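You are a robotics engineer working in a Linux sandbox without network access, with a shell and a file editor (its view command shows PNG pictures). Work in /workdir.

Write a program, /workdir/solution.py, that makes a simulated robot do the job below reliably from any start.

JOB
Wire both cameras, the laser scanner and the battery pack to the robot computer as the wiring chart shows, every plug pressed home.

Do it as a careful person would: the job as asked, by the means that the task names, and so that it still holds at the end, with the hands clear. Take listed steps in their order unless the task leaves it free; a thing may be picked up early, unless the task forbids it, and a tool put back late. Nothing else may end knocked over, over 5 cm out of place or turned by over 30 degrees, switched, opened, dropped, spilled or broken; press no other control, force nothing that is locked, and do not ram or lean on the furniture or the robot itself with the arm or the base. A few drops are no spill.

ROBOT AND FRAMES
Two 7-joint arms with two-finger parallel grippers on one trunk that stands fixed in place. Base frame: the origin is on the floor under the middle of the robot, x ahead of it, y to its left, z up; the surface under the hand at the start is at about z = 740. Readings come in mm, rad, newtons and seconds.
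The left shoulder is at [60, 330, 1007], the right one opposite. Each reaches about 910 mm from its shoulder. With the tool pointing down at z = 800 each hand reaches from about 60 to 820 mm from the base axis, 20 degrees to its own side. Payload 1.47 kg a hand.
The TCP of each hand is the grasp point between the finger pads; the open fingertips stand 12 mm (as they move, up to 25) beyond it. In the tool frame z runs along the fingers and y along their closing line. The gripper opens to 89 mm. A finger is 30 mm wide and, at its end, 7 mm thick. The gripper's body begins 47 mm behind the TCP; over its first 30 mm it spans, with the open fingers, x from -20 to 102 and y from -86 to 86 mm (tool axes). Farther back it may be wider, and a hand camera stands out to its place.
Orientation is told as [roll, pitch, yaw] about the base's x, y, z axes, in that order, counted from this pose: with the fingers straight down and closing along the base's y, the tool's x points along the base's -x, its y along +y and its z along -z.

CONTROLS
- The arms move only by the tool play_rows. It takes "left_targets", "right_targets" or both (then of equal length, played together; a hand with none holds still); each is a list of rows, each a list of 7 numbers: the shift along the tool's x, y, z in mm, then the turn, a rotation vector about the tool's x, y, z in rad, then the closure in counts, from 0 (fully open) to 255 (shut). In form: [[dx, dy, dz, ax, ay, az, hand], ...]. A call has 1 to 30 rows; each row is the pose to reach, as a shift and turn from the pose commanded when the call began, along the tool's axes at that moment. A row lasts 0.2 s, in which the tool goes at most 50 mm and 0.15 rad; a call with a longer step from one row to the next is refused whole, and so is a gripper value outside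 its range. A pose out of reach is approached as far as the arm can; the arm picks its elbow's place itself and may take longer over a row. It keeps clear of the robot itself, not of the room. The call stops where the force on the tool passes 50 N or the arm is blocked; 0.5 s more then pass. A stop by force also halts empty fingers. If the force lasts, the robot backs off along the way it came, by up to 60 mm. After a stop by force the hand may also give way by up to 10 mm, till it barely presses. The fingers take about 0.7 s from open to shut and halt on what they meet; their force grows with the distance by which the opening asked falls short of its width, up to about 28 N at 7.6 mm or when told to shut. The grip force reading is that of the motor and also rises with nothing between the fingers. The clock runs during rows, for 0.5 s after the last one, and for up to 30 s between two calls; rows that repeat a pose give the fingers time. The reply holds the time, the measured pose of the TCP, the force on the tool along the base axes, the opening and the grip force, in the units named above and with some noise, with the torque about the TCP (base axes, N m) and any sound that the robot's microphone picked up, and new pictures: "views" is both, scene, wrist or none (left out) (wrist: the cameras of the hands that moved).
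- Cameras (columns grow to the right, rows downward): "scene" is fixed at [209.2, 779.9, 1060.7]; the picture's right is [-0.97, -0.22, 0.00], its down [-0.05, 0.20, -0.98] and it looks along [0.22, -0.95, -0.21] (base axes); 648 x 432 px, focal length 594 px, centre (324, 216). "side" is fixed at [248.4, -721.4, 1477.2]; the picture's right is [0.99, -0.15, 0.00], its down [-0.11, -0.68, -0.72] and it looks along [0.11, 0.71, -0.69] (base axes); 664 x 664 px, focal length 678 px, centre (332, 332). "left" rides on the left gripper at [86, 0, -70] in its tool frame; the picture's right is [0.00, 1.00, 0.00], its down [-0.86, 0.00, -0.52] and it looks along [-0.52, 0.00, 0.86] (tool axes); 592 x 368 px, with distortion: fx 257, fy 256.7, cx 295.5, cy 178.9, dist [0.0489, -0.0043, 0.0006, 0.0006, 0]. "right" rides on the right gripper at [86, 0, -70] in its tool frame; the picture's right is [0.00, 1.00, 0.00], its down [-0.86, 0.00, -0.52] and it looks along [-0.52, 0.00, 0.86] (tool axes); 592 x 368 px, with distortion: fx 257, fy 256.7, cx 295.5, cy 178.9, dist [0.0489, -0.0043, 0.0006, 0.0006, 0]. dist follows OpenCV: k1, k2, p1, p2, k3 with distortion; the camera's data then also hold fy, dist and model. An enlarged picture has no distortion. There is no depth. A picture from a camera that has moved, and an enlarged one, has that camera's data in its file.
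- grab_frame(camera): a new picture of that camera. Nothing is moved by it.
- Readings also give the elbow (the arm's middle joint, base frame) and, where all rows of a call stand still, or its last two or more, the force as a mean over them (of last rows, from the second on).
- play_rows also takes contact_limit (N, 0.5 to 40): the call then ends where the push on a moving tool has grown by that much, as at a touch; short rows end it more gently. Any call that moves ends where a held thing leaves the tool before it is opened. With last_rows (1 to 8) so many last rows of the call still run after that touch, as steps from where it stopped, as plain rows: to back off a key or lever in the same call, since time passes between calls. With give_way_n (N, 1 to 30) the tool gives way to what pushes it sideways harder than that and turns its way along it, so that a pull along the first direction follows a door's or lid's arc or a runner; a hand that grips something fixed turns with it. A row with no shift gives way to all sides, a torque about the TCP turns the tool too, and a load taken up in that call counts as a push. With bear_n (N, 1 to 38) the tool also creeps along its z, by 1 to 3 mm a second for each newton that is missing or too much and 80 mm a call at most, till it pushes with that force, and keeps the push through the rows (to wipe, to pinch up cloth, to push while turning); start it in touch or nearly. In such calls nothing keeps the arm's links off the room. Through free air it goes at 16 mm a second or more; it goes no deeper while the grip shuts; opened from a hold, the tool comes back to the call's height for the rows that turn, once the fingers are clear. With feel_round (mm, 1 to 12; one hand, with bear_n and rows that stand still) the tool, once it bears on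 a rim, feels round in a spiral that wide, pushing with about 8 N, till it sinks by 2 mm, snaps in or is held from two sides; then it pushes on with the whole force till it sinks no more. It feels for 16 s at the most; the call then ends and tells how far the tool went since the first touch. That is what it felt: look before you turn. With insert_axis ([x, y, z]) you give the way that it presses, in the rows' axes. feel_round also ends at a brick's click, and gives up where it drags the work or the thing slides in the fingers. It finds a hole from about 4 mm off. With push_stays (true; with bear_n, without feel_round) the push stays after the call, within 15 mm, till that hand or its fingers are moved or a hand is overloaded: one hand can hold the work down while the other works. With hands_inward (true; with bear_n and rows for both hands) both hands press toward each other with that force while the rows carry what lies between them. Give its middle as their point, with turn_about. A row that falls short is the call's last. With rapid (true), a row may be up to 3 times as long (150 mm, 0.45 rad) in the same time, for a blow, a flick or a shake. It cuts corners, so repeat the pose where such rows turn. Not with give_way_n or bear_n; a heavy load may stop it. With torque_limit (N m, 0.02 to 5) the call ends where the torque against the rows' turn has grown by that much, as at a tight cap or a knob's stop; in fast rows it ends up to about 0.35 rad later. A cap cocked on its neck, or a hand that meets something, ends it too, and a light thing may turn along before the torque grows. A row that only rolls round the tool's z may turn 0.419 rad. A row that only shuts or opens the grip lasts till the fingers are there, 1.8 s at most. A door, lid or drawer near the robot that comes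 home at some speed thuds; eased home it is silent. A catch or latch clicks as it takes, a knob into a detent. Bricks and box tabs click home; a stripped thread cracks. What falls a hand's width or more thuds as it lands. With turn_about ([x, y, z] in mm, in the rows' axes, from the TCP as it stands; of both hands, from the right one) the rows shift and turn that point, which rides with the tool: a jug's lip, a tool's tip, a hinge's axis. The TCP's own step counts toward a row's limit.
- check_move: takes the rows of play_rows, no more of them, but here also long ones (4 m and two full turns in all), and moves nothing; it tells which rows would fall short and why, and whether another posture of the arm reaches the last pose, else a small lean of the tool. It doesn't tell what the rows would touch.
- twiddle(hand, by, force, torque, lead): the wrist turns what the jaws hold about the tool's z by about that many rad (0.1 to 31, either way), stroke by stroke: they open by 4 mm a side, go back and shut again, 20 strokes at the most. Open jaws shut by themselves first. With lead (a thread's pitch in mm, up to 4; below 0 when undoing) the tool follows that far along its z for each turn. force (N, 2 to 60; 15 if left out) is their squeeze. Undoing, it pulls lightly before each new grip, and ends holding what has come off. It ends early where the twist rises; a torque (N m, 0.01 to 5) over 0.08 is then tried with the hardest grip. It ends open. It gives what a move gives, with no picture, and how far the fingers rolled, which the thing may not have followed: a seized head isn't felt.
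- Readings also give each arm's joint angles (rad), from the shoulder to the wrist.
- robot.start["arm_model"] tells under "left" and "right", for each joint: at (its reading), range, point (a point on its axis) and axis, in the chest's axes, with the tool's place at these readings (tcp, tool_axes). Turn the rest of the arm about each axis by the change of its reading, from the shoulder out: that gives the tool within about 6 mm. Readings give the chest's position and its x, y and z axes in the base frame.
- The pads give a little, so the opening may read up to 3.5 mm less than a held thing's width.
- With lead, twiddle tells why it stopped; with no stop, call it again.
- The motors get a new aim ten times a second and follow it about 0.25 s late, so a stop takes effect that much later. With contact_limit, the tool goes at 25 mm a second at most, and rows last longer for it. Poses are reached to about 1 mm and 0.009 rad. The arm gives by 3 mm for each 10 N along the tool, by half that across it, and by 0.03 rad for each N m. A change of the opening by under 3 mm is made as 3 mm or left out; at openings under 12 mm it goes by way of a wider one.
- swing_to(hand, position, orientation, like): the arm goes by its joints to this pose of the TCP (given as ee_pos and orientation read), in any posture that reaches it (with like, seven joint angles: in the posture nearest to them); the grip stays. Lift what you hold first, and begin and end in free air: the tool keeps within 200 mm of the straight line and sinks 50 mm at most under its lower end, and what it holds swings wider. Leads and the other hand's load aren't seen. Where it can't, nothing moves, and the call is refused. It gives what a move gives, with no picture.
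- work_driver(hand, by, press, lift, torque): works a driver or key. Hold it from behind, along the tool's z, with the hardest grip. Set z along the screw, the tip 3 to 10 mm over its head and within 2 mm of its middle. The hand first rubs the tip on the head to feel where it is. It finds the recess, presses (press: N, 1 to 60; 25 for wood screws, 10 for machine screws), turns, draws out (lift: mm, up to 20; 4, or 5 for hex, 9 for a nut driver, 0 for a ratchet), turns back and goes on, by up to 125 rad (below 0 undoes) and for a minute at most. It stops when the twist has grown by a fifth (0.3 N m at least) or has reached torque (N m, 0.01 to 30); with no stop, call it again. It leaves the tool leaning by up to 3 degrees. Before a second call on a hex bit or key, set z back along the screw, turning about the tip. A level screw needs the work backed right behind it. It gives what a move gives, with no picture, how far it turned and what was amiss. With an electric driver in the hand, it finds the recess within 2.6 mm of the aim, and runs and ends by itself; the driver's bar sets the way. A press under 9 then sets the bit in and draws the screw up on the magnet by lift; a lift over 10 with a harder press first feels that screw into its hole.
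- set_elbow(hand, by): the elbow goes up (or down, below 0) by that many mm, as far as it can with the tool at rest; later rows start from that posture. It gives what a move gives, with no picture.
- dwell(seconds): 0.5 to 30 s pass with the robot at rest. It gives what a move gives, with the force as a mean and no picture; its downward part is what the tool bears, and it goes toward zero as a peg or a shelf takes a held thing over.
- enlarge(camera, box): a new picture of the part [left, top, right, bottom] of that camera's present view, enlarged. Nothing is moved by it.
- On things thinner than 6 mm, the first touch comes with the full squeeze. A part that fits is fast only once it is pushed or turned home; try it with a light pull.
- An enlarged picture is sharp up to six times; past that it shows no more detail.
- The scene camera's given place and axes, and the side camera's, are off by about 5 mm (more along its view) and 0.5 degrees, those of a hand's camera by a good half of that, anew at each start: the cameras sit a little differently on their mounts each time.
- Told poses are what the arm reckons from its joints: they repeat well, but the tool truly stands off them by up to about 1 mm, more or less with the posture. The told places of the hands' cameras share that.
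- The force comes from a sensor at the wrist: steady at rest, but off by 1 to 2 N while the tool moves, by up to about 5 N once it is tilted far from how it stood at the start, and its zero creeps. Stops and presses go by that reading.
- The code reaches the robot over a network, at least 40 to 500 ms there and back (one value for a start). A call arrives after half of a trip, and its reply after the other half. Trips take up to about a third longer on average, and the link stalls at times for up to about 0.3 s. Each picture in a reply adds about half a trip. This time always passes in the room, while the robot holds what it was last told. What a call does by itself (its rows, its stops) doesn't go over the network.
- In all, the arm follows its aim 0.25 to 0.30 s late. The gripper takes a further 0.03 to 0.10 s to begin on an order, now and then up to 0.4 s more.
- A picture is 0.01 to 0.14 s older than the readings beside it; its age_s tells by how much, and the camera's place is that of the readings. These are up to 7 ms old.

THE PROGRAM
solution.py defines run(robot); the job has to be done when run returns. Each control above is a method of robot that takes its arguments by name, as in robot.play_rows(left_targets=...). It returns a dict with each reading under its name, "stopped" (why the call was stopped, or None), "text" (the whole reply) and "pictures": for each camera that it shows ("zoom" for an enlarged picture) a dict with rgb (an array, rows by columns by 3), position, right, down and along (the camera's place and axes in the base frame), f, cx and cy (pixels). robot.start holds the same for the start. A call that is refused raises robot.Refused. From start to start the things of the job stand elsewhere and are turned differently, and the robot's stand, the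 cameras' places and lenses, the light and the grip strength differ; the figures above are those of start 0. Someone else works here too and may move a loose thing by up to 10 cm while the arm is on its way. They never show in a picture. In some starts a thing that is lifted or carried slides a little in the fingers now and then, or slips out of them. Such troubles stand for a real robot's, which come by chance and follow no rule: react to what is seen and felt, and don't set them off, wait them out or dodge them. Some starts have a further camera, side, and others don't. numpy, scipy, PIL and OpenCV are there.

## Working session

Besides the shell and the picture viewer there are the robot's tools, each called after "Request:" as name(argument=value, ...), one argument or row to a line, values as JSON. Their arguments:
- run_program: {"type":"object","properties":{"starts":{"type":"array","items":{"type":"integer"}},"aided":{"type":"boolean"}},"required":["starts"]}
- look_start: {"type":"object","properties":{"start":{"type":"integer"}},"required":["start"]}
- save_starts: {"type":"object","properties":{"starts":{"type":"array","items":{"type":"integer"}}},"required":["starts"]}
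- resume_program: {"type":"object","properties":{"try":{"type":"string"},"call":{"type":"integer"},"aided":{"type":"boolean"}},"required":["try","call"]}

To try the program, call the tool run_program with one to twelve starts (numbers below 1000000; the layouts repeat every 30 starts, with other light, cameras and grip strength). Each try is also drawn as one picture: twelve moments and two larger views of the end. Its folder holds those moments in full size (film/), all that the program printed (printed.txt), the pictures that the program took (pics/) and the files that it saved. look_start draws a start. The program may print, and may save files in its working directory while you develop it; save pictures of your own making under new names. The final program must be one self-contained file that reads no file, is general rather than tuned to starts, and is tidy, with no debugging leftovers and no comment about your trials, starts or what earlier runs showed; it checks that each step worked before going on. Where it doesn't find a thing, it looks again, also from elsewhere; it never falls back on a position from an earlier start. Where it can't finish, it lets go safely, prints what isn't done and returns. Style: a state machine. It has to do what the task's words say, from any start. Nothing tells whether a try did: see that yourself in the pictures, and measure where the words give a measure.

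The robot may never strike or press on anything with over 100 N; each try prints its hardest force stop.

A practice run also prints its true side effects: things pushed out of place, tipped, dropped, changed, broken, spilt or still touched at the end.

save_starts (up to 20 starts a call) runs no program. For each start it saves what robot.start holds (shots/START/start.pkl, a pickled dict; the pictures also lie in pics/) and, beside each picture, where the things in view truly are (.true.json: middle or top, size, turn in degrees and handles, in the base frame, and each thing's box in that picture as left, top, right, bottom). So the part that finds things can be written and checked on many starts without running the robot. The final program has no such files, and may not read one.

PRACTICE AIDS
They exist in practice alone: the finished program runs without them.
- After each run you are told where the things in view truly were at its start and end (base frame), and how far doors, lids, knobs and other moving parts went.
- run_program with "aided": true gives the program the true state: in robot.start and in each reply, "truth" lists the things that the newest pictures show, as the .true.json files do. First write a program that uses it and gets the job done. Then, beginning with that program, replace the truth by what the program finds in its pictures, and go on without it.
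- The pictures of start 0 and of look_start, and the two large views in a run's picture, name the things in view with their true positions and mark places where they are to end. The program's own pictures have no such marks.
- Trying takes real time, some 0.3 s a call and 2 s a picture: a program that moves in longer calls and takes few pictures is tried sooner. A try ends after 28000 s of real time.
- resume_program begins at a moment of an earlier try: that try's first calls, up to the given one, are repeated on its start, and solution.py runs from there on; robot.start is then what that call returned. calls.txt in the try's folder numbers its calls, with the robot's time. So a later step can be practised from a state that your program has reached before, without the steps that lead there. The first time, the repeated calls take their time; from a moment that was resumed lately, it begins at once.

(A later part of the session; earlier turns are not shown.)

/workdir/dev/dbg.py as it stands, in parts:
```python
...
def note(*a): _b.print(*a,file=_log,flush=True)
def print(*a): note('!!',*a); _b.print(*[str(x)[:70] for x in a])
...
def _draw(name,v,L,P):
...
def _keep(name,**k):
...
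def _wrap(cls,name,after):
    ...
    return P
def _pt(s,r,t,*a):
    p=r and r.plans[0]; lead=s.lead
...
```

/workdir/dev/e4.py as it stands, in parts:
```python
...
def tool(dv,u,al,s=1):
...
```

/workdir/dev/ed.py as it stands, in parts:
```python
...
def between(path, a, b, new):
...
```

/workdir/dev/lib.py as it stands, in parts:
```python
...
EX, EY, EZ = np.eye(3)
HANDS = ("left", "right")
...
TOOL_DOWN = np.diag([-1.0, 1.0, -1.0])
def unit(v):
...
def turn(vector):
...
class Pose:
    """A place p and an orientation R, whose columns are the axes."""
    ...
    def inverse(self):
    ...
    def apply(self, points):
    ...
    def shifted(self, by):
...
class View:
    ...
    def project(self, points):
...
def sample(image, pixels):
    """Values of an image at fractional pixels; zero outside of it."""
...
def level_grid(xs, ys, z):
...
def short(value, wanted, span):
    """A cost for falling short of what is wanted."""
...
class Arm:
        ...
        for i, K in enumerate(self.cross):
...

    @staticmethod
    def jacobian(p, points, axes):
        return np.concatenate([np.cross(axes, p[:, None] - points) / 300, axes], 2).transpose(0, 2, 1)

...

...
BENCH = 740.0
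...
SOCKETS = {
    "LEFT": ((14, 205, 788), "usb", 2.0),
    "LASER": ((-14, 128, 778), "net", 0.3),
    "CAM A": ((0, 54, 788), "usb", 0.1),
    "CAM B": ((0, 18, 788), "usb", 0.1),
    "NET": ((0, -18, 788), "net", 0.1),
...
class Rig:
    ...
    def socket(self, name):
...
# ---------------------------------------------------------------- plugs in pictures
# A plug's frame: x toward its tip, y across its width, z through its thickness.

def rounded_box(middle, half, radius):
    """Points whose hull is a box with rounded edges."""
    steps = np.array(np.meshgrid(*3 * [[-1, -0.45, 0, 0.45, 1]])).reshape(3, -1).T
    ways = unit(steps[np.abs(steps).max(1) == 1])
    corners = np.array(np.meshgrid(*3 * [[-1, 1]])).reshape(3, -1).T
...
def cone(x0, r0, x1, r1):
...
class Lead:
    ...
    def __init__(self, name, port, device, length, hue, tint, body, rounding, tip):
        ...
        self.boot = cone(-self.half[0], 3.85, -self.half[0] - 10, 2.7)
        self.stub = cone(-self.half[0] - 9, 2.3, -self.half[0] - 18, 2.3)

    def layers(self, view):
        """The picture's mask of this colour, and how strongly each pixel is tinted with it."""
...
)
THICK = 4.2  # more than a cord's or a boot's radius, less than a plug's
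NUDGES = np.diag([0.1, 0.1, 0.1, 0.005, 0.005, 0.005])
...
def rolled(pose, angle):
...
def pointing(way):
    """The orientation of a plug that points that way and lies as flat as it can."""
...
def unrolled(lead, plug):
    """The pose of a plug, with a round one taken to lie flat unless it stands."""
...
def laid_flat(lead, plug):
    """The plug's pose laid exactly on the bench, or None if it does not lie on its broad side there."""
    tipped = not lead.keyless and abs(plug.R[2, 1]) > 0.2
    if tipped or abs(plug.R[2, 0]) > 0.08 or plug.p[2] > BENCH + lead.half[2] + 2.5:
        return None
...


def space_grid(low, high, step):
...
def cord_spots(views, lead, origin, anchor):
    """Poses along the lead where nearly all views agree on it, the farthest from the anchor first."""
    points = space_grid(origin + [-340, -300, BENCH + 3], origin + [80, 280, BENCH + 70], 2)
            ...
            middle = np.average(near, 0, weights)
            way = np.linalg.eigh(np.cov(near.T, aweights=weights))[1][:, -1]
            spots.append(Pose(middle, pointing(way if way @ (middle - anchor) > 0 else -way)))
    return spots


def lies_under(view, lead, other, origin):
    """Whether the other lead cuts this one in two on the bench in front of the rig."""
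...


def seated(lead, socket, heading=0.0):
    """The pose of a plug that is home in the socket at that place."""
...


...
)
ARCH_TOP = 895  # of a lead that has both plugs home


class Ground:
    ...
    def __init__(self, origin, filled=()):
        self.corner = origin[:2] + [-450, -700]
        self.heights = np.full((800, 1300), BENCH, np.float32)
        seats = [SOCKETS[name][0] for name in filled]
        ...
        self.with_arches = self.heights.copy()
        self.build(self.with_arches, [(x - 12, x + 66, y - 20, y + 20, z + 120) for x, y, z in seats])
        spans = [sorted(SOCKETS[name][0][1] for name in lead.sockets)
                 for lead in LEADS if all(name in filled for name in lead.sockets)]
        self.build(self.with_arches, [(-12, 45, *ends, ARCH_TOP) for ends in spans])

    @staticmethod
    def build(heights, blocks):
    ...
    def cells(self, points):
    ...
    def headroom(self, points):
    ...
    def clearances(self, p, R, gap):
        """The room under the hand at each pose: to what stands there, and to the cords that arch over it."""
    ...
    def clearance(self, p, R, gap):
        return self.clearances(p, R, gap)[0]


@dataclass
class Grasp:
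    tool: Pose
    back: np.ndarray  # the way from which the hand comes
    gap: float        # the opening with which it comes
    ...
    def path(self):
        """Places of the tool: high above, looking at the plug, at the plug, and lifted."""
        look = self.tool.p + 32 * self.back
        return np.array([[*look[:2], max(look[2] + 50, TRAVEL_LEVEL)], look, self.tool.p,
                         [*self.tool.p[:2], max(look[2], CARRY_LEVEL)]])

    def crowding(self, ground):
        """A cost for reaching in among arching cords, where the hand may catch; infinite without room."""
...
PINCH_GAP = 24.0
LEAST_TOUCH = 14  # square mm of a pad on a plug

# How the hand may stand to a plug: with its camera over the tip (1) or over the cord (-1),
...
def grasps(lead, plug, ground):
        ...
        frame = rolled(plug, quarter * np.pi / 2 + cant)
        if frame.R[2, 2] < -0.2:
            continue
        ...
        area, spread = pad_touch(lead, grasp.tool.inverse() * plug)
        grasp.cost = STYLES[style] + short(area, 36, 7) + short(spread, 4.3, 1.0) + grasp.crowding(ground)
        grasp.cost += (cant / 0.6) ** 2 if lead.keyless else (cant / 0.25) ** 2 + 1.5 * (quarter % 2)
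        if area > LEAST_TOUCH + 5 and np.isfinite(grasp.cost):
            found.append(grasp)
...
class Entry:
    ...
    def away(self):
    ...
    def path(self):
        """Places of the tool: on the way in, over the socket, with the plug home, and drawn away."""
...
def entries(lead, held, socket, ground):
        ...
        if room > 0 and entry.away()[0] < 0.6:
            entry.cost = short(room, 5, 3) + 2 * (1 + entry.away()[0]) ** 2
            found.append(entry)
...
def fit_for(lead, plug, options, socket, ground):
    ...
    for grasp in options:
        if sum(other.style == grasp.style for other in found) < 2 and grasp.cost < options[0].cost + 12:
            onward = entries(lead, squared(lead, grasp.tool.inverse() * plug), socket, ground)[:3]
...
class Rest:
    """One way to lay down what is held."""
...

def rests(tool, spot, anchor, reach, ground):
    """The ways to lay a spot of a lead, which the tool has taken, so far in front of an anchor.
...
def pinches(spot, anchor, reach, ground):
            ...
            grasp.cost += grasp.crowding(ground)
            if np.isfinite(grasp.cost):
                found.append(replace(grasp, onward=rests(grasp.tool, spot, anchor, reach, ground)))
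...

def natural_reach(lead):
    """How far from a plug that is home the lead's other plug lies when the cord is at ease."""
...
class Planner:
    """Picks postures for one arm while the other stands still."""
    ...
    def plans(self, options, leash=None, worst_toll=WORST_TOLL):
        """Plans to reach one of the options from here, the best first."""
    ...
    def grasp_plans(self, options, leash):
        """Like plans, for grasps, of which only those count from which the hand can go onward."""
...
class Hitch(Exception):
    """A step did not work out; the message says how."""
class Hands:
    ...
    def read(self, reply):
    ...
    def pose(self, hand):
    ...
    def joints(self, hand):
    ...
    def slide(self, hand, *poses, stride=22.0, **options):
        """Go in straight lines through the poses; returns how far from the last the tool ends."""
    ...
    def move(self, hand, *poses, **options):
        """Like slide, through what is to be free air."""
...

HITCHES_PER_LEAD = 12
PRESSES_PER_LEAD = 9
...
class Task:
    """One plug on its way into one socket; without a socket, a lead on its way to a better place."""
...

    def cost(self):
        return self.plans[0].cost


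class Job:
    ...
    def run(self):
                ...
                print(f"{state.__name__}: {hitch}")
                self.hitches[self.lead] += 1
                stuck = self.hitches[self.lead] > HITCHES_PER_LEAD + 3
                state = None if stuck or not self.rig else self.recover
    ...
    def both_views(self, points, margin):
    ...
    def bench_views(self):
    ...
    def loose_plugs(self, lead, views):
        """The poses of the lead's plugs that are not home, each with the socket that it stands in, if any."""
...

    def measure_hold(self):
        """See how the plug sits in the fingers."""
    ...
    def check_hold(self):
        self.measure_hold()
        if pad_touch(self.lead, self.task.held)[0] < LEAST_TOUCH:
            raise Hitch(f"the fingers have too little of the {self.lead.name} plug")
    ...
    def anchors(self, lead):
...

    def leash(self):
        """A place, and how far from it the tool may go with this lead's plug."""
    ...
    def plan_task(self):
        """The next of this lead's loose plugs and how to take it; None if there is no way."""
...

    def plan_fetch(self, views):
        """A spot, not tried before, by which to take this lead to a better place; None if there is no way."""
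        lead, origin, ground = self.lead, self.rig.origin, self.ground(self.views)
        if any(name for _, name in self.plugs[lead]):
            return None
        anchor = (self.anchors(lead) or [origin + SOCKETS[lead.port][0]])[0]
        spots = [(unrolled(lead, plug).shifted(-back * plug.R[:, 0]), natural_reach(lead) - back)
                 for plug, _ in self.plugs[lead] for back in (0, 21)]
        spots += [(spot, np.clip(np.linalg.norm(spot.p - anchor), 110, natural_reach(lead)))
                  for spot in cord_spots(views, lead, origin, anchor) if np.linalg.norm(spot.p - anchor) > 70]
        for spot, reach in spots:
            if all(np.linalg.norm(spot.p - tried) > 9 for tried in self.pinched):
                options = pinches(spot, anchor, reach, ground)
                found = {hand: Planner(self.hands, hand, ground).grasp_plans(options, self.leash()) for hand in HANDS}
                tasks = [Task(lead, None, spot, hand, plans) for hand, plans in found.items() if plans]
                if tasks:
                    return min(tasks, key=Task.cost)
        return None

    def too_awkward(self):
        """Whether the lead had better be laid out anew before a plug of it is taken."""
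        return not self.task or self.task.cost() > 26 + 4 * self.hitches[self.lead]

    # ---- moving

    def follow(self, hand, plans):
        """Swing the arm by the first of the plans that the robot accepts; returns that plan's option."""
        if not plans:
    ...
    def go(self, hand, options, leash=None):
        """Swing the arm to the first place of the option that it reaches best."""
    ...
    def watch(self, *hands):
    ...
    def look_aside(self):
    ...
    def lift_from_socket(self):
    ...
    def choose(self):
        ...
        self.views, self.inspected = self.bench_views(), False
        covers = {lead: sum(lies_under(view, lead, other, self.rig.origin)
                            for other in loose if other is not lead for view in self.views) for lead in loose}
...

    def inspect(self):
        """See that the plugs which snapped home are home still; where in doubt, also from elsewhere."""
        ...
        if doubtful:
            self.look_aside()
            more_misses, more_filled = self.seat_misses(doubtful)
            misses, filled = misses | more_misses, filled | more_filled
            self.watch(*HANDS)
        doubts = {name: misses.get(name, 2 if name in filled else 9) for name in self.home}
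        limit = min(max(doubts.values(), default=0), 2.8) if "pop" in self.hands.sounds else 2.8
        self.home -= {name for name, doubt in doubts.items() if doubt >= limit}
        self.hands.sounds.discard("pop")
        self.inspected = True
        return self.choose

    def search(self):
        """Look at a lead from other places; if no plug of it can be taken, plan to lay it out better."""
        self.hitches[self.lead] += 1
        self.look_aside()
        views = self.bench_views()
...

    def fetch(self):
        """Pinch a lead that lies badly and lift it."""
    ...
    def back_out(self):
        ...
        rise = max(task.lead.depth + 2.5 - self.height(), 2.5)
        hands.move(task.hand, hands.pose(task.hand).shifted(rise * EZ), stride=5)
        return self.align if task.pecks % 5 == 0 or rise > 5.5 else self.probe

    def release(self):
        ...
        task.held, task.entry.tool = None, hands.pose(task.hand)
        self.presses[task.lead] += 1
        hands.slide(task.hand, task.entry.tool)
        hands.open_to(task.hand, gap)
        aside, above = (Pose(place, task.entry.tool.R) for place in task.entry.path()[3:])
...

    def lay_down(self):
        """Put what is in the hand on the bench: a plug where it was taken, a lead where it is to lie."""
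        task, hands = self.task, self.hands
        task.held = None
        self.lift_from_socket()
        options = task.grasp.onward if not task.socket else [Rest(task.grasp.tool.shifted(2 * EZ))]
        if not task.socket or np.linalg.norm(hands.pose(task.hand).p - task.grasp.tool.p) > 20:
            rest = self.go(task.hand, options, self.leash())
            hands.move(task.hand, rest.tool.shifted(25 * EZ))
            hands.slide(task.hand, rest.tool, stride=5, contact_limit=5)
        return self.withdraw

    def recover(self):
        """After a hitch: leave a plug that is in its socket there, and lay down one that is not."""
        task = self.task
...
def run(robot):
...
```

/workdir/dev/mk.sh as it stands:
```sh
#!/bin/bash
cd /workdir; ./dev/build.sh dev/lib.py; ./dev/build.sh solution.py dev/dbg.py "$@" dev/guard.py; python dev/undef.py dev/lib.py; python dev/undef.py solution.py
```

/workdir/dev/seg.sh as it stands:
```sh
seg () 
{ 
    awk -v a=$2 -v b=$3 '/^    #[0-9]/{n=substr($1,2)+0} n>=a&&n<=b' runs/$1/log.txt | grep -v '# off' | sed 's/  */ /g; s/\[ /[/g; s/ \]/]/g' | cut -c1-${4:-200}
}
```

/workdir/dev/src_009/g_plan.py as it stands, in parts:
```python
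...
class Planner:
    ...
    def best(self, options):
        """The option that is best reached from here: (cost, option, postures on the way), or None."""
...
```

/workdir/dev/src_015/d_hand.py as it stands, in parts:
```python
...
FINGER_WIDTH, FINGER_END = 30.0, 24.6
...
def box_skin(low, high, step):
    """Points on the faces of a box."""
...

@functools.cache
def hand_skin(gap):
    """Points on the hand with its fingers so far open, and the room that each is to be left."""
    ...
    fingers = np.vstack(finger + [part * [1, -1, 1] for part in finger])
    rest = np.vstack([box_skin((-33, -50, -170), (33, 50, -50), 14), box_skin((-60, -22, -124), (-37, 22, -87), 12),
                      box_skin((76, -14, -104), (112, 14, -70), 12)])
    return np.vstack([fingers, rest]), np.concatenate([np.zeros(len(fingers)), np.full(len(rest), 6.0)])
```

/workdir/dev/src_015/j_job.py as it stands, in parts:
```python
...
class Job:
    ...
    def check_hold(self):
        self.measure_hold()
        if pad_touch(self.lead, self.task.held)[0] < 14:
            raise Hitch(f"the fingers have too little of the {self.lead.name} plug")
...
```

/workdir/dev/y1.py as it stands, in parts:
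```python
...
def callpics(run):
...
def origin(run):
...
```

```bash
cd /workdir && ls runs/017_start66/film | head -30 | tr '\n' ' '; cd dev; python - <<'E'
from y1 import *
cp=callpics('017_start66'); print([(c,f.split('/')[-1]) for c,f in cp.items() if 86<c<150])
import subprocess
fs=[cp[c] for c in cp if 100<c<150][:9]
subprocess.run(['python','mont.py','/tmp/m.png','3','0.72']+fs)
E
```

```text
00_0s.png 01_36s.png 02_70s.png 03_118s.png 04_168s.png 05_233s.png 06_322s.png 07_449s.png 08_586s.png 09_726s.png 10_851s.png 11_957s.png [(92, '112_zoom.png'), (94, '115_zoom.png'), (95, '116_zoom.png'), (96, '117_zoom.png'), (102, '124_zoom.png'), (107, '130_zoom.png'), (112, '136_zoom.png'), (114, '138_zoom.png'), (129, '155_zoom.png'), (130, '156_zoom.png'), (131, '157_zoom.png'), (132, '159_zoom.png'), (138, '165_zoom.png'), (139, '166_zoom.png'), (140, '167_zoom.png'), (141, '169_zoom.png'), (147, '175_zoom.png'), (148, '176_zoom.png'), (149, '177_zoom.png')]
```

View /tmp/m.png

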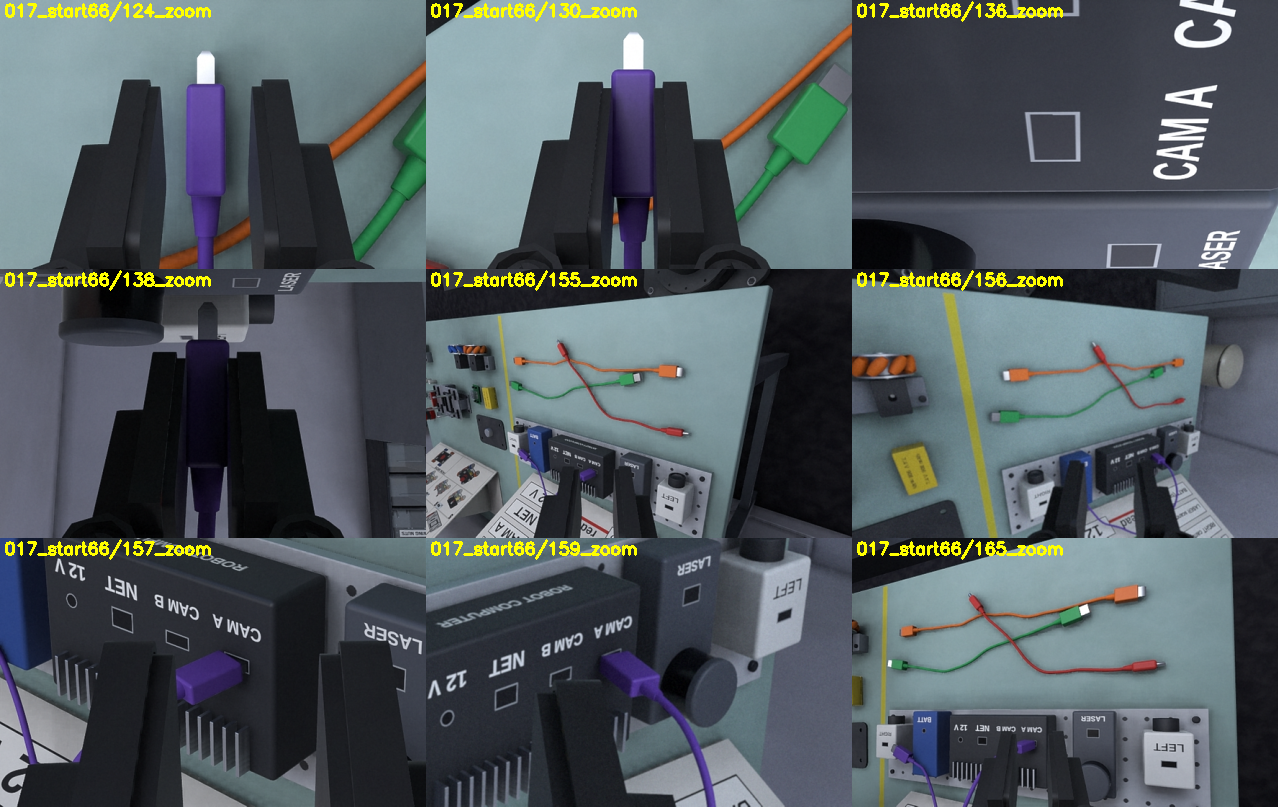

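```bash
cd /workdir && . dev/seg.sh; seg 017_start65 521 560 170 | sed 's/M\[[^]]*\]//' | grep -v "swing\|plug o"; seg 017_start51 307 323 190 | sed 's/M\[[^]]*\]//' | tail -12;  grep -h -B4 "release: the" runs/017_start{51,61}/log.txt | grep -v '# off' | sed 's/  */ /g; s/M\[[^]]*\]//' | cut -c1-200; grep -h -B6 "swing was cut" runs/017_start60/log.txt | grep -v '# off' | sed 's/  */ /g; s/M\[[^]]*\]//' | cut -c1-220
```

```text
#521 TASK orange CAM B left y-25 plan23.3 grasp17.1 (1, 35) p[-12.2 0. 30.2] lean35.0 yaw0.0 roll-45.0 cpu0.7
#521 DONE search
 #522 play_ l t700 p[465.8 358.7 1062.9] q[1.6 -1.1 -1.3 1.8 -0.3 1.7 -2.8] F[-0.3 -0.7 -0.2]  gap26.9 
 #527 play_ l t711 p[542.8 62.2 805.6] q[1.4 0.7 -1. 2.4 2.7 1.1 -2.7] F[-0.3 -0.7 0.2]  gap26.9 
 close p[-53. -25.1 754.] d[59 -78 21] roll148 cost7.6 (1, 45) p[-5.3 0. 29.3] lean45.0 yaw0.0 roll-58.0 [0.89] true-est[0.2 -0.4 0.6] d084
 #529 play_ l t714 p[544.1 55.6 783.4] q[1.7 0.9 -1.1 2.3 2.9 0.8 -2.7] F[-0.5 -0.8 0.1]  gap26.9 
 #530 play_ l t715 p[550.5 57.4 771.6] q[1.7 1. -1.1 2.3 3. 0.8 -2.7] F[-0.4 -0.6 0.5]  gap26.9 
 #531 play_ l t717 p[550.5 57.4 771.6] q[1.7 1. -1.1 2.3 3. 0.8 -2.7] F[-0.1 -0.7 0.1]  gap10.0 
 #532 play_ l t719 p[550.8 56.9 850.5] q[1.8 0.8 -1.3 2.4 2.8 0.7 -2.6] F[-0.7 -0.7 -0.4]  gap10.0 
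 held p[-5.3 -0. 29.8] lean44.8 yaw-0.2 roll89.6 area 53 gap 10.0 [0.87] true-est[-0.3 -0.7 0.6] d085
!! carry: the left arm finds no way
 #535 play_ l t722 p[550.6 57.2 798.3] q[1.7 0.9 -1.1 2.3 2.9 0.8 -2.6] F[-0.4 -0.8 -0.3]  gap10.0 
 #536 play_ l t724 p[550.8 57. 773.1] q[1.7 1. -1.1 2.3 3. 0.8 -2.6] F[-0.4 -0.7 0.1]  gap10.0 
#536 DONE lay_down
 #537 play_ l t725 p[550.8 57. 773.2] q[1.7 1. -1.1 2.3 3. 0.8 -2.6] F[-0.4 -0.6 -0.1]  gap24.0 
 #538 play_ l t728 p[468.2 108.5 939.7] q[2.5 0.8 -1.9 2.7 2.5 0.6 -2.4] F[-0.4 -0.8 -0.1]  gap24.0 
#547 TASK orange CAM B left y-28 plan21.1 grasp15.8 (1, 45) p[-6.6 0. 30.7] lean45.0 yaw0.0 roll-45.0 cpu0.8
 #548 play_ l t740 p[465.9 359.1 1062.8] q[1.6 -1.1 -1.3 1.8 -0.3 1.7 -2.8] F[-0.5 -0.8 -0.3]  gap27.2 
 #553 play_ l t748 p[544.2 70.4 809.6] q[1.1 0.5 -0.7 2.4 2.5 0.9 -2.6] F[-0.3 -0.8 -0.1]  gap27.2 
 close p[-58.3 -27.3 759.5] d[62 -72 30] roll136 cost10.8 (1, 45) p[-4.9 0. 29.] lean45.0 yaw0.0 roll-45.0 [0.97] true-est[0.6 -0.2 1.1] d088
 #555 play_ l t750 p[548.7 65.9 790.1] q[1.1 0.6 -0.7 2.3 2.5 1. -2.6] F[-0.3 -0.8 0.]  gap27.2 
 #556 play_ l t752 p[551.6 62.4 777.2] q[1.1 0.6 -0.7 2.3 2.5 1. -2.6] F[-0.4 -0.6 -0.1]  gap27.2 
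 #557 play_ l t754 p[551.2 61.8 776.9] q[1.1 0.6 -0.7 2.3 2.5 1. -2.6] F[-0.3 -1. 0.]  gap19.2 
 #558 play_ l t756 p[551.7 62.3 850.4] q[1.2 0.4 -0.8 2.3 2.4 0.8 -2.5] F[-0.3 -0.8 -0.4]  gap19.2 
 held p[-5.3 -0. 29.2] lean45.4 yaw0.1 roll-44.6 area 62 gap 19.2 [0.69] true-est[0.1 0. 0.8] d089
!! carry: the left arm finds no way
 #315 play_ r t470 p[347.2 221. 768.8] q[0.5 0.8 0.6 1.7 -0.6 0.6 1.7] F[0.5 0.1 0.9]  gap17.2 
 #316 play_ r t472 p[346.6 220.5 849.8] q[0.5 0.6 0.7 1.7 -0.5 0.8 1.7] F[0.3 0.2 0.]  gap17.2 
 held p[-4.4 0. 20.5] lean-81.7 yaw0.2 roll0.1 area 179 gap 17.2 [0.96] true-est[-0.4 0.1 0.4] d044
 #318 swing r t475 p[371.2 210.8 849.6] q[0.9 0.7 0.5 1.5 -1. 1.3 1.9] F[-0.9 0.5 -0.5]  gap16.9 
 REFUSED right [0.9, 0.74, 0.5, 1.48, -1.03, 1.3, 1.92] [1.1, 0.78, 0.32, 1.79, -1.81, 1.5, 2.52]
 #319 play_ r t477 p[383.2 198. 843.2] q[1. 0.7 0.4 1.6 -1.2 1.3 2.1] F[-1. 1.1 -0.3]  gap16.9 
 #320 play_ r t478 p[383.1 198.1 843.2] q[1. 0.7 0.4 1.6 -1.2 1.3 2.1] F[-0.9 1.1 -0.3]  gap16.9 
!! carry: the right hand ended 15 mm short (None)
 #321 swing r t480 p[346.3 220.5 849.5] q[0.5 0.7 0.7 1.7 -0.5 0.8 1.7] F[0.3 0.2 -0.3]  gap16.9 
 #322 play_ r t481 p[347. 220.5 795.1] q[0.5 0.7 0.7 1.7 -0.6 0.7 1.7] F[0.4 0. 0.]  gap16.9 
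 #323 play_ r t483 p[346.8 220.6 769.9] q[0.5 0.8 0.6 1.7 -0.6 0.6 1.8] F[0.2 0.1 0.1]  gap16.9 
#323 DONE lay_down
 #385 play_ r t575 p[383.6 197.6 860.9] q[ 0.9 0.6 0.4 1.8 -1.5 1.1 -0.9] F[-0.9 1.3 0.3]  gap22.1 
 #386 play_ r t576 p[383.6 197.8 860.8] q[ 0.9 0.6 0.4 1.8 -1.5 1.1 -0.9] F[-0.9 1.2 0.2]  gap22.1 
!! release: the right hand ended 17 mm short (None)
--
 #180 play_ r t279 p[387.7 251. 826.1] q[ 0.6 1.5 1.3 1.6 -2.7 2.1 2. ] F[ 0.1 -0.3 -0.5]  gap22.1 
 #181 play_ r t281 p[384.4 250. 847.2] q[ 0.5 1.7 1.4 1.7 -3. 2.2 1.9] F[-0.1 -0.4 -0.4]  gap22.1 
!! release: the right hand ended 23 mm short (None)
 #294 play_ r t444 p[259. 133.2 850. ] q[0.5 0.2 0.6 2.3 0.1 0.4 2.6] F[-0.1 -0.1 -0.9]  gap16.8 
 held p[-2. -0. 25.6] lean-72.9 yaw-0.0 roll-0.2 area 42 gap 16.8 [0.99] true-est[ 0.9 0.5 -0.2] d042
 #296 swing r t446 p[308.9 97.4 854.5] q[ 0.6 0.3 0.5 2.1 -0.5 0.9 2.5] F[0. 0. 0.]  gap16.4 
 #297 swing r t447 p[308.5 97.5 854.4] q[ 0.6 0.3 0.5 2.1 -0.5 0.9 2.5] F[0. 0.3 0. ]  gap0.0 stopped (right hand): the held thing left the tool; the commanded pose is now the measured heard: thud
!! carry: the right arm's swing was cut short (stopped (right hand): the held thing left the tool; the commanded pose is now the measured one)
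```

```bash
cd /workdir && python - <<'E'
import sys; sys.path.insert(0,'dev'); from ed import *
DH='src/d_hand.py'
sub(DH,'''@functools.cache
def hand_skin''','''BODY_SKIN = np.vstack([box_skin((-33, -50, -170), (33, 50, -50), 14), box_skin((-60, -22, -124), (-37, 22, -87), 12),
                       box_skin((76, -14, -104), (112, 14, -70), 12)])  # the gripper's body and the camera


@functools.cache
def hand_skin''')
between(DH,'    rest = np.vstack([box_skin((-33','    return np.vstack([fingers, rest])','')
sub(DH,'return np.vstack([fingers, rest]), np.concatenate([np.zeros(len(fingers)), np.full(len(rest), 6.0)])',
       'return np.vstack([fingers, BODY_SKIN]), np.repeat([0.0, 6.0], [len(fingers), len(BODY_SKIN)])')
# ground
sub(G,"ARCH_TOP = 895  # of a lead that has both plugs home\n","ARCH_TOP = 900  # of a cord between its two sockets\n")
sub(G,"        self.corner = origin[:2] + [-450, -700]\n","        self.origin, self.corner = origin, origin[:2] + [-450, -700]\n")
between(G,"        self.build(self.with_arches, [(x - 12","\n    @staticmethod\n    def build",'''        spans = [sorted(SOCKETS[name][0][1] for name in lead.sockets)
                 for lead in LEADS if any(name in filled for name in lead.sockets)]
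        self.build(self.with_arches, [(-14, 60, low - 17, high + 17, ARCH_TOP) for low, high in spans])
''')
sub(G,'''        return self.clearances(p, R, gap)[0]
''','''        return self.clearances(p, R, gap)[0]

    def crowding(self, p, R):
        """A cost for places at which the hand's body is in among the arching cords, where it may catch."""
        points = p[..., None, :] + BODY_SKIN @ R.T
        return short(max((points[..., 2] - self.with_arches[self.cells(points)]).min(), -55), -5, 11)
''')
between(G,"    def crowding(self, ground):","\n\nTRAVEL_LEVEL",'''    def hindrance(self, ground):
        """A cost for what is in the hand's way; infinite if there is no room."""
        high, look, low, lifted = self.path()
        way = np.vstack([np.linspace(high, look, 8), np.linspace(look, low, 6), np.linspace(low, lifted, 10)])
        return ground.crowding(way, self.tool.R) if ground.clearance(way, self.tool.R, self.gap).min() > -0.25 else np.inf
'''.replace('''        return ground.crowding(way, self.tool.R) if ground.clearance(way, self.tool.R, self.gap).min() > -0.25 else np.inf
''','''        room = ground.clearance(way, self.tool.R, self.gap).min()
        return ground.crowding(way, self.tool.R) if room > -0.25 else np.inf
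'''))
sub(G,'LEAST_TOUCH = 14  # square mm of a pad on a plug\n','')
sub(J,'self.task.held)[0] < LEAST_TOUCH:','self.task.held)[0] < 14:')
sub(G,'short(spread, 4.3, 1.0) + grasp.crowding(ground)','short(spread, 4.3, 1.0) + grasp.hindrance(ground)')
sub(G,'if area > LEAST_TOUCH + 5 and np.isfinite(grasp.cost):','if np.isfinite(grasp.cost):')
sub(G,'if frame.R[2, 2] < -0.2:','if frame.R[2, 2] < -0.2 or abs(cant) > 0.6 and not lead.keyless:')
sub(G,"entry.cost = short(room, 5, 3) + 2 * (1 + entry.away()[0]) ** 2","entry.cost = short(room, 5, 3) + 2 * (1 + entry.away()[0]) ** 2 + ground.crowding(way, entry.tool.R)")
sub(G,"grasp.cost < options[0].cost + 12:","grasp.cost < options[0].cost + 25:")
between(G,"def rests(tool","def natural_reach",'''def rests(lead, held, anchor, reach, ground):
    """The ways to lay a spot of a lead, held so in the tool's frame, about so far in front of an anchor.

    It is best laid clear of other cords and of the rig.  A plug held by its broad sides is tipped to fall flat.
    """
    way = unit(held.R[:, 0] * [1, 0, 1])
    up = unit(way[2] * way - EZ)
    level = Pose(held.p, np.stack([way, np.cross(up, way), up], 1))
    tips = (0.9, -0.9) if abs(held.R[1, 2]) > 0.6 and not lead.keyless else (0,)
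    found = []
    for bearing, more, tip in itertools.product(np.radians(range(-45, 46, 15)), (0, 16, -16), tips):
        outward = turn((np.pi + bearing) * EZ)
        spot = Pose([*(anchor + (reach + more) * outward[:, 0])[:2], BENCH + 10], outward)
        rest = rolled(spot, tip) * level.inverse()
        lift = max(3 - ground.clearance(rest.p, rest.R, PINCH_GAP), 0)
        cluttered = ground.headroom(spot.apply(space_grid([-24, -20, 0], [16, 20, 0], 2))) < 9
        x, y, _ = spot.p - ground.origin
        if lift < 25 and abs(y) < 255:
            cost = (bearing / 0.45) ** 2 + (more / 20) ** 2 + (lift / 12) ** 2 + short(-x, min(reach, 150), 15)
            found.append(Rest(rest.shifted(lift * EZ), cost + 4 * cluttered.any() + 9 * cluttered.mean()))
    return sorted(found, key=lambda rest: rest.cost)[:5]


def pinches(lead, spot, radius, anchor, reach, ground):
    """The ways to take a spot of a lead, which is that thick, from above and lay it in front of an anchor."""
    found = []
    flat = pointing(unit(spot.R[:, 0] * [1, 1, 0] + 1e-3 * EX))
    for flip, tilt, cant in itertools.product((0, np.pi), (0, -0.4, 0.4), (0, -0.35, 0.35)):
        R = flat @ turn([cant, 0, 0]) @ turn([0, tilt, 0]) @ TOOL_DOWN @ turn(flip * EZ)
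        bites = np.arange(11, 3.4, -0.5)
        places = spot.p + (bites[:, None] - radius - FINGER_END) * R[:, 2]
        free = ground.clearance(places, R, PINCH_GAP) > 0.3
        grasp = Grasp(Pose(places[free.argmax()], R), -R[:, 2], PINCH_GAP, 0)
        grasp.cost = 6 * (tilt ** 2 + cant ** 2) + short(bites[free.argmax()], 9, 2) + grasp.hindrance(ground)
        if free.any() and np.isfinite(grasp.cost):
            found.append(grasp)
    found = [replace(grasp, onward=rests(lead, grasp.tool.inverse() * spot, anchor, reach, ground))
             for grasp in sorted(found, key=lambda grasp: grasp.cost)[:6]]
    return [grasp for grasp in found if grasp.onward]


''')
# pictures
sub(F,'''    tipped = not lead.keyless and abs(plug.R[2, 1]) > 0.2
''','''    tipped = abs(plug.R[2, 1]) > 0.2 and not (lead.keyless and abs(plug.R[2, 2]) < 0.2)
''')
sub(F,'''            way = np.linalg.eigh(np.cov(near.T, aweights=weights))[1][:, -1]
            spots.append(Pose(middle, pointing(way if way @ (middle - anchor) > 0 else -way)))
''','''            spreads, ways = np.linalg.eigh(np.cov(near.T, aweights=weights))
            if spreads[2] > 3 * spreads[1]:
                spots.append(Pose(middle, pointing(ways[:, 2] * np.copysign(1, ways[:, 2] @ (middle - anchor)))))
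''')
sub(F,'"""Poses along the lead where nearly all views agree on it, the farthest from the anchor first."""','"""Poses along the lead\'s cord where nearly all views agree on it, the farthest from the anchor first."""')
between(F,"def lies_under(","def seated(",'''def meetings(views, leads, origin):
    """The patches of the bench in front of the rig, each as a list of places, where some of the leads meet."""
    grid = level_grid(origin[0] + np.arange(-340, -44, 2), origin[1] + np.arange(-305, 296, 2), BENCH + 4)
    near = 0
    for lead in leads:
        seen = np.max([sample(lead.layers(view)[0], view.project(grid)) for view in views], 0) > 0.4
        near += cv2.dilate(np.uint8(seen), np.ones((5, 5)))
    count, labels = cv2.connectedComponents(np.uint8(near > 1))
    return sorted((grid[labels == k] for k in range(1, count)), key=len, reverse=True)[:8]


def lies_under(view, lead, other, place):
    """Whether a close view of a place shows the lead cut in two by the other."""
    scale = view.scale(place)

    def disc(size):
        return cv2.getStructuringElement(cv2.MORPH_ELLIPSE, 2 * (2 * round(size * scale / 2) + 1,))

    solid = cv2.morphologyEx(lead.layers(view)[0], cv2.MORPH_CLOSE, disc(1.2))
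    _, labels, sizes, _ = cv2.connectedComponentsWithStats(np.uint8(solid))
    cord = cv2.morphologyEx(other.layers(view)[0], cv2.MORPH_OPEN, disc(2))
    touched = np.unique(labels[cv2.dilate(cord, disc(4)) > 0])
    return (sizes[touched[touched > 0], cv2.CC_STAT_AREA] > 20 * scale ** 2).sum() > 1


''')
# job
sub(J,'HITCHES_PER_LEAD = 12','HITCHES_PER_LEAD = 14')
sub(J,'''    def cost(self):
        return self.plans[0].cost
''','''    def cost(self):
        """How awkward it is; the grasp itself counts twice."""
        return self.plans[0].cost + self.plans[0].option.cost
''')
sub(J,'''    def measure_hold(self):''','''    def uppermost(self, leads):
        """Those of the leads over which the fewest others lie, from close looks at where they meet."""
        under = Counter()
        for patch in meetings(self.views, leads, self.rig.origin):
            for view in self.both_views(patch, 14):
                under.update(pair for pair in itertools.permutations(leads, 2) if lies_under(view, *pair, patch[0]))
        covers = {lead: sum(under[lead, other] > under[other, lead] for other in leads) for lead in leads}
        return [lead for lead in leads if covers[lead] == min(covers.values())]

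    def measure_hold(self):''')
sub(J,'''    def leash(self):''','''    def anchor(self):
        """The place in front of which this lead's loose plug lies best."""
        return (self.anchors(self.lead) or [self.rig.socket(self.lead.port)])[0]

    def leash(self):''')
between(J,"    def plan_fetch(self, views):","    # ---- moving",'''    def plan_fetch(self, views):
        """A spot, not tried before, by which to take this lead to a better place; None if there is no way."""
        lead, anchor, ground = self.lead, self.anchor(), self.ground(self.views)
        if any(name for _, name in self.plugs[lead]):
            return None
        spots = [(unrolled(lead, plug).shifted(-back * plug.R[:, 0]), lead.half[2], natural_reach(lead) - back)
                 for plug, _ in self.plugs[lead] for back in (0, 18)]
        spots += [(spot, CORD_RADIUS, np.clip(np.linalg.norm(spot.p - anchor), 110, natural_reach(lead)))
                  for spot in cord_spots(views, lead, self.rig.origin, anchor) if np.linalg.norm(spot.p - anchor) > 70]
        tasks = []
        for spot, radius, reach in spots:
            fresh = all(np.linalg.norm(spot.p - tried) > 9 for tried in self.pinched)
            if fresh and all(task.cost() > 24 for task in tasks):
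                options = pinches(lead, spot, radius, anchor, reach, ground)
                found = {hand: Planner(self.hands, hand, ground).grasp_plans(options, self.leash()) for hand in HANDS}
                tasks += [Task(lead, None, spot, hand, plans) for hand, plans in found.items() if plans]
        return min(tasks, key=Task.cost, default=None)

    def burden(self):
        """How awkward the planned task is, the more so the more often it has been tried."""
        return self.task.cost() + 12 * sum(self.tries.values()) if self.task else np.inf

    def too_awkward(self):
        """Whether the lead had better be laid out anew before a plug of it is taken."""
        return self.burden() > 29 + 4 * self.hitches[self.lead]

''')
between(J,"        covers = {lead: sum(lies_under","    def inspect(self):",'''        ranks = {lead: (2 * self.hitches[lead] // HITCHES_PER_LEAD, not self.presses[lead]) for lead in loose}
        leads = self.uppermost([lead for lead in loose if ranks[lead] == min(ranks.values())])
        tasks = []
        for self.lead in leads:
            if all(task.cost() > 14 for task in tasks):
                self.plugs[self.lead] = self.loose_plugs(self.lead, self.views)
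                tasks += filter(None, [self.plan_task()])
        self.task = min(tasks, key=Task.cost, default=None)
        self.lead = self.task.lead if self.task else leads[0]
        return self.search if self.too_awkward() else self.approach

''')
between(J,'        self.hitches[self.lead] += 1\n        self.look_aside()','    def fetch(self):','''        self.look_aside()
        views = self.bench_views()
        self.plugs[self.lead] = max(self.loose_plugs(self.lead, views), self.plugs[self.lead], key=len)
        self.watch(*HANDS)
        self.task = self.plan_task()
        fetch = self.too_awkward() and self.plan_fetch(views + self.views)
        self.hitches[self.lead] += 1
        if fetch and fetch.cost() < self.burden():
            self.task = fetch
            return self.fetch
        if not self.task:
            raise Hitch(f"the {self.lead.name} lead cannot be taken anywhere")
        return self.approach

''')
sub(J,'''        self.presses[task.lead] += 1
''','''        self.presses[task.lead] += 1
        self.tries.clear()
''')
between(J,'    def lay_down(self):','    def recover(self):','''    def lay_down(self):
        """Put what is in the hand on the bench where it is easy to take; failing that, back where it was."""
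        task, hands = self.task, self.hands
        held, options, task.held = task.held, task.grasp.onward, None
        self.tries.clear()
        self.lift_from_socket()
        if task.socket:
            options = rests(task.lead, held, self.anchor(), natural_reach(task.lead), self.ground(self.views))
        rest = self.go(task.hand, [*options, Rest(task.grasp.tool.shifted(2 * EZ), 60)], self.leash())
        hands.move(task.hand, rest.tool.shifted(25 * EZ))
        hands.slide(task.hand, rest.tool, stride=5, contact_limit=5)
        return self.withdraw

''')
sub(J,'''        hands.move(task.hand, hands.pose(task.hand).shifted(rise * EZ), stride=5)
''','''        heard_before = set(hands.sounds)
        hands.move(task.hand, hands.pose(task.hand).shifted(rise * EZ), stride=5)
        hands.sounds = heard_before
''')
sub(F,"THICK = 4.2 ","CORD_RADIUS = 2.3\nTHICK = 4.2 ")
sub(F,"cone(-self.half[0] - 9, 2.3, -self.half[0] - 18, 2.3)","cone(-self.half[0] - 9, CORD_RADIUS, -self.half[0] - 18, CORD_RADIUS)")
s=open(F).read(); s=s.replace("CORD_RADIUS = 2.3\nTHICK","THICK").replace("its thickness.\n\ndef rounded_box","its thickness.\n\nCORD_RADIUS = 2.3\n\n\ndef rounded_box"); open(F,'w').write(s)
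# logging
sub(D,"def _pt(s,r,t,*a):","""_lu=lies_under; _lun={}
def lies_under(view,lead,other,place):
    r=_lu(view,lead,other,place)
    if id(view) not in _lun: _lun[id(view)]=(view,_draw('meet',view,None,None)); _keep('meet',views=[view],place=place)
    if r: note('  under',lead.name,other.name,_lun[id(view)][1])
    return r
_wrap(Job,'uppermost',lambda s,r,t,l: len(l)>1 and note('UPPER',[x.name for x in r],'of',len(l)))
def _pt(s,r,t,*a):
    _pickle.dump(dict(origin=s.rig.origin,home=s.home,lead=s.lead.name,plugs=[(p.p,p.R,n) for p,n in s.plugs[s.lead]],q={h:s.hands.joints(h) for h in HANDS},front=np.uint8(2*(s.ground(s.views).heights[90:410,380:1000]-BENCH).clip(0,120))),open(f'p{s.hands.ncall:03d}_{s.lead.name}.pkl','wb'))""")
E
./dev/mk.sh
```

```text
unused []
unused methods []
long []
```

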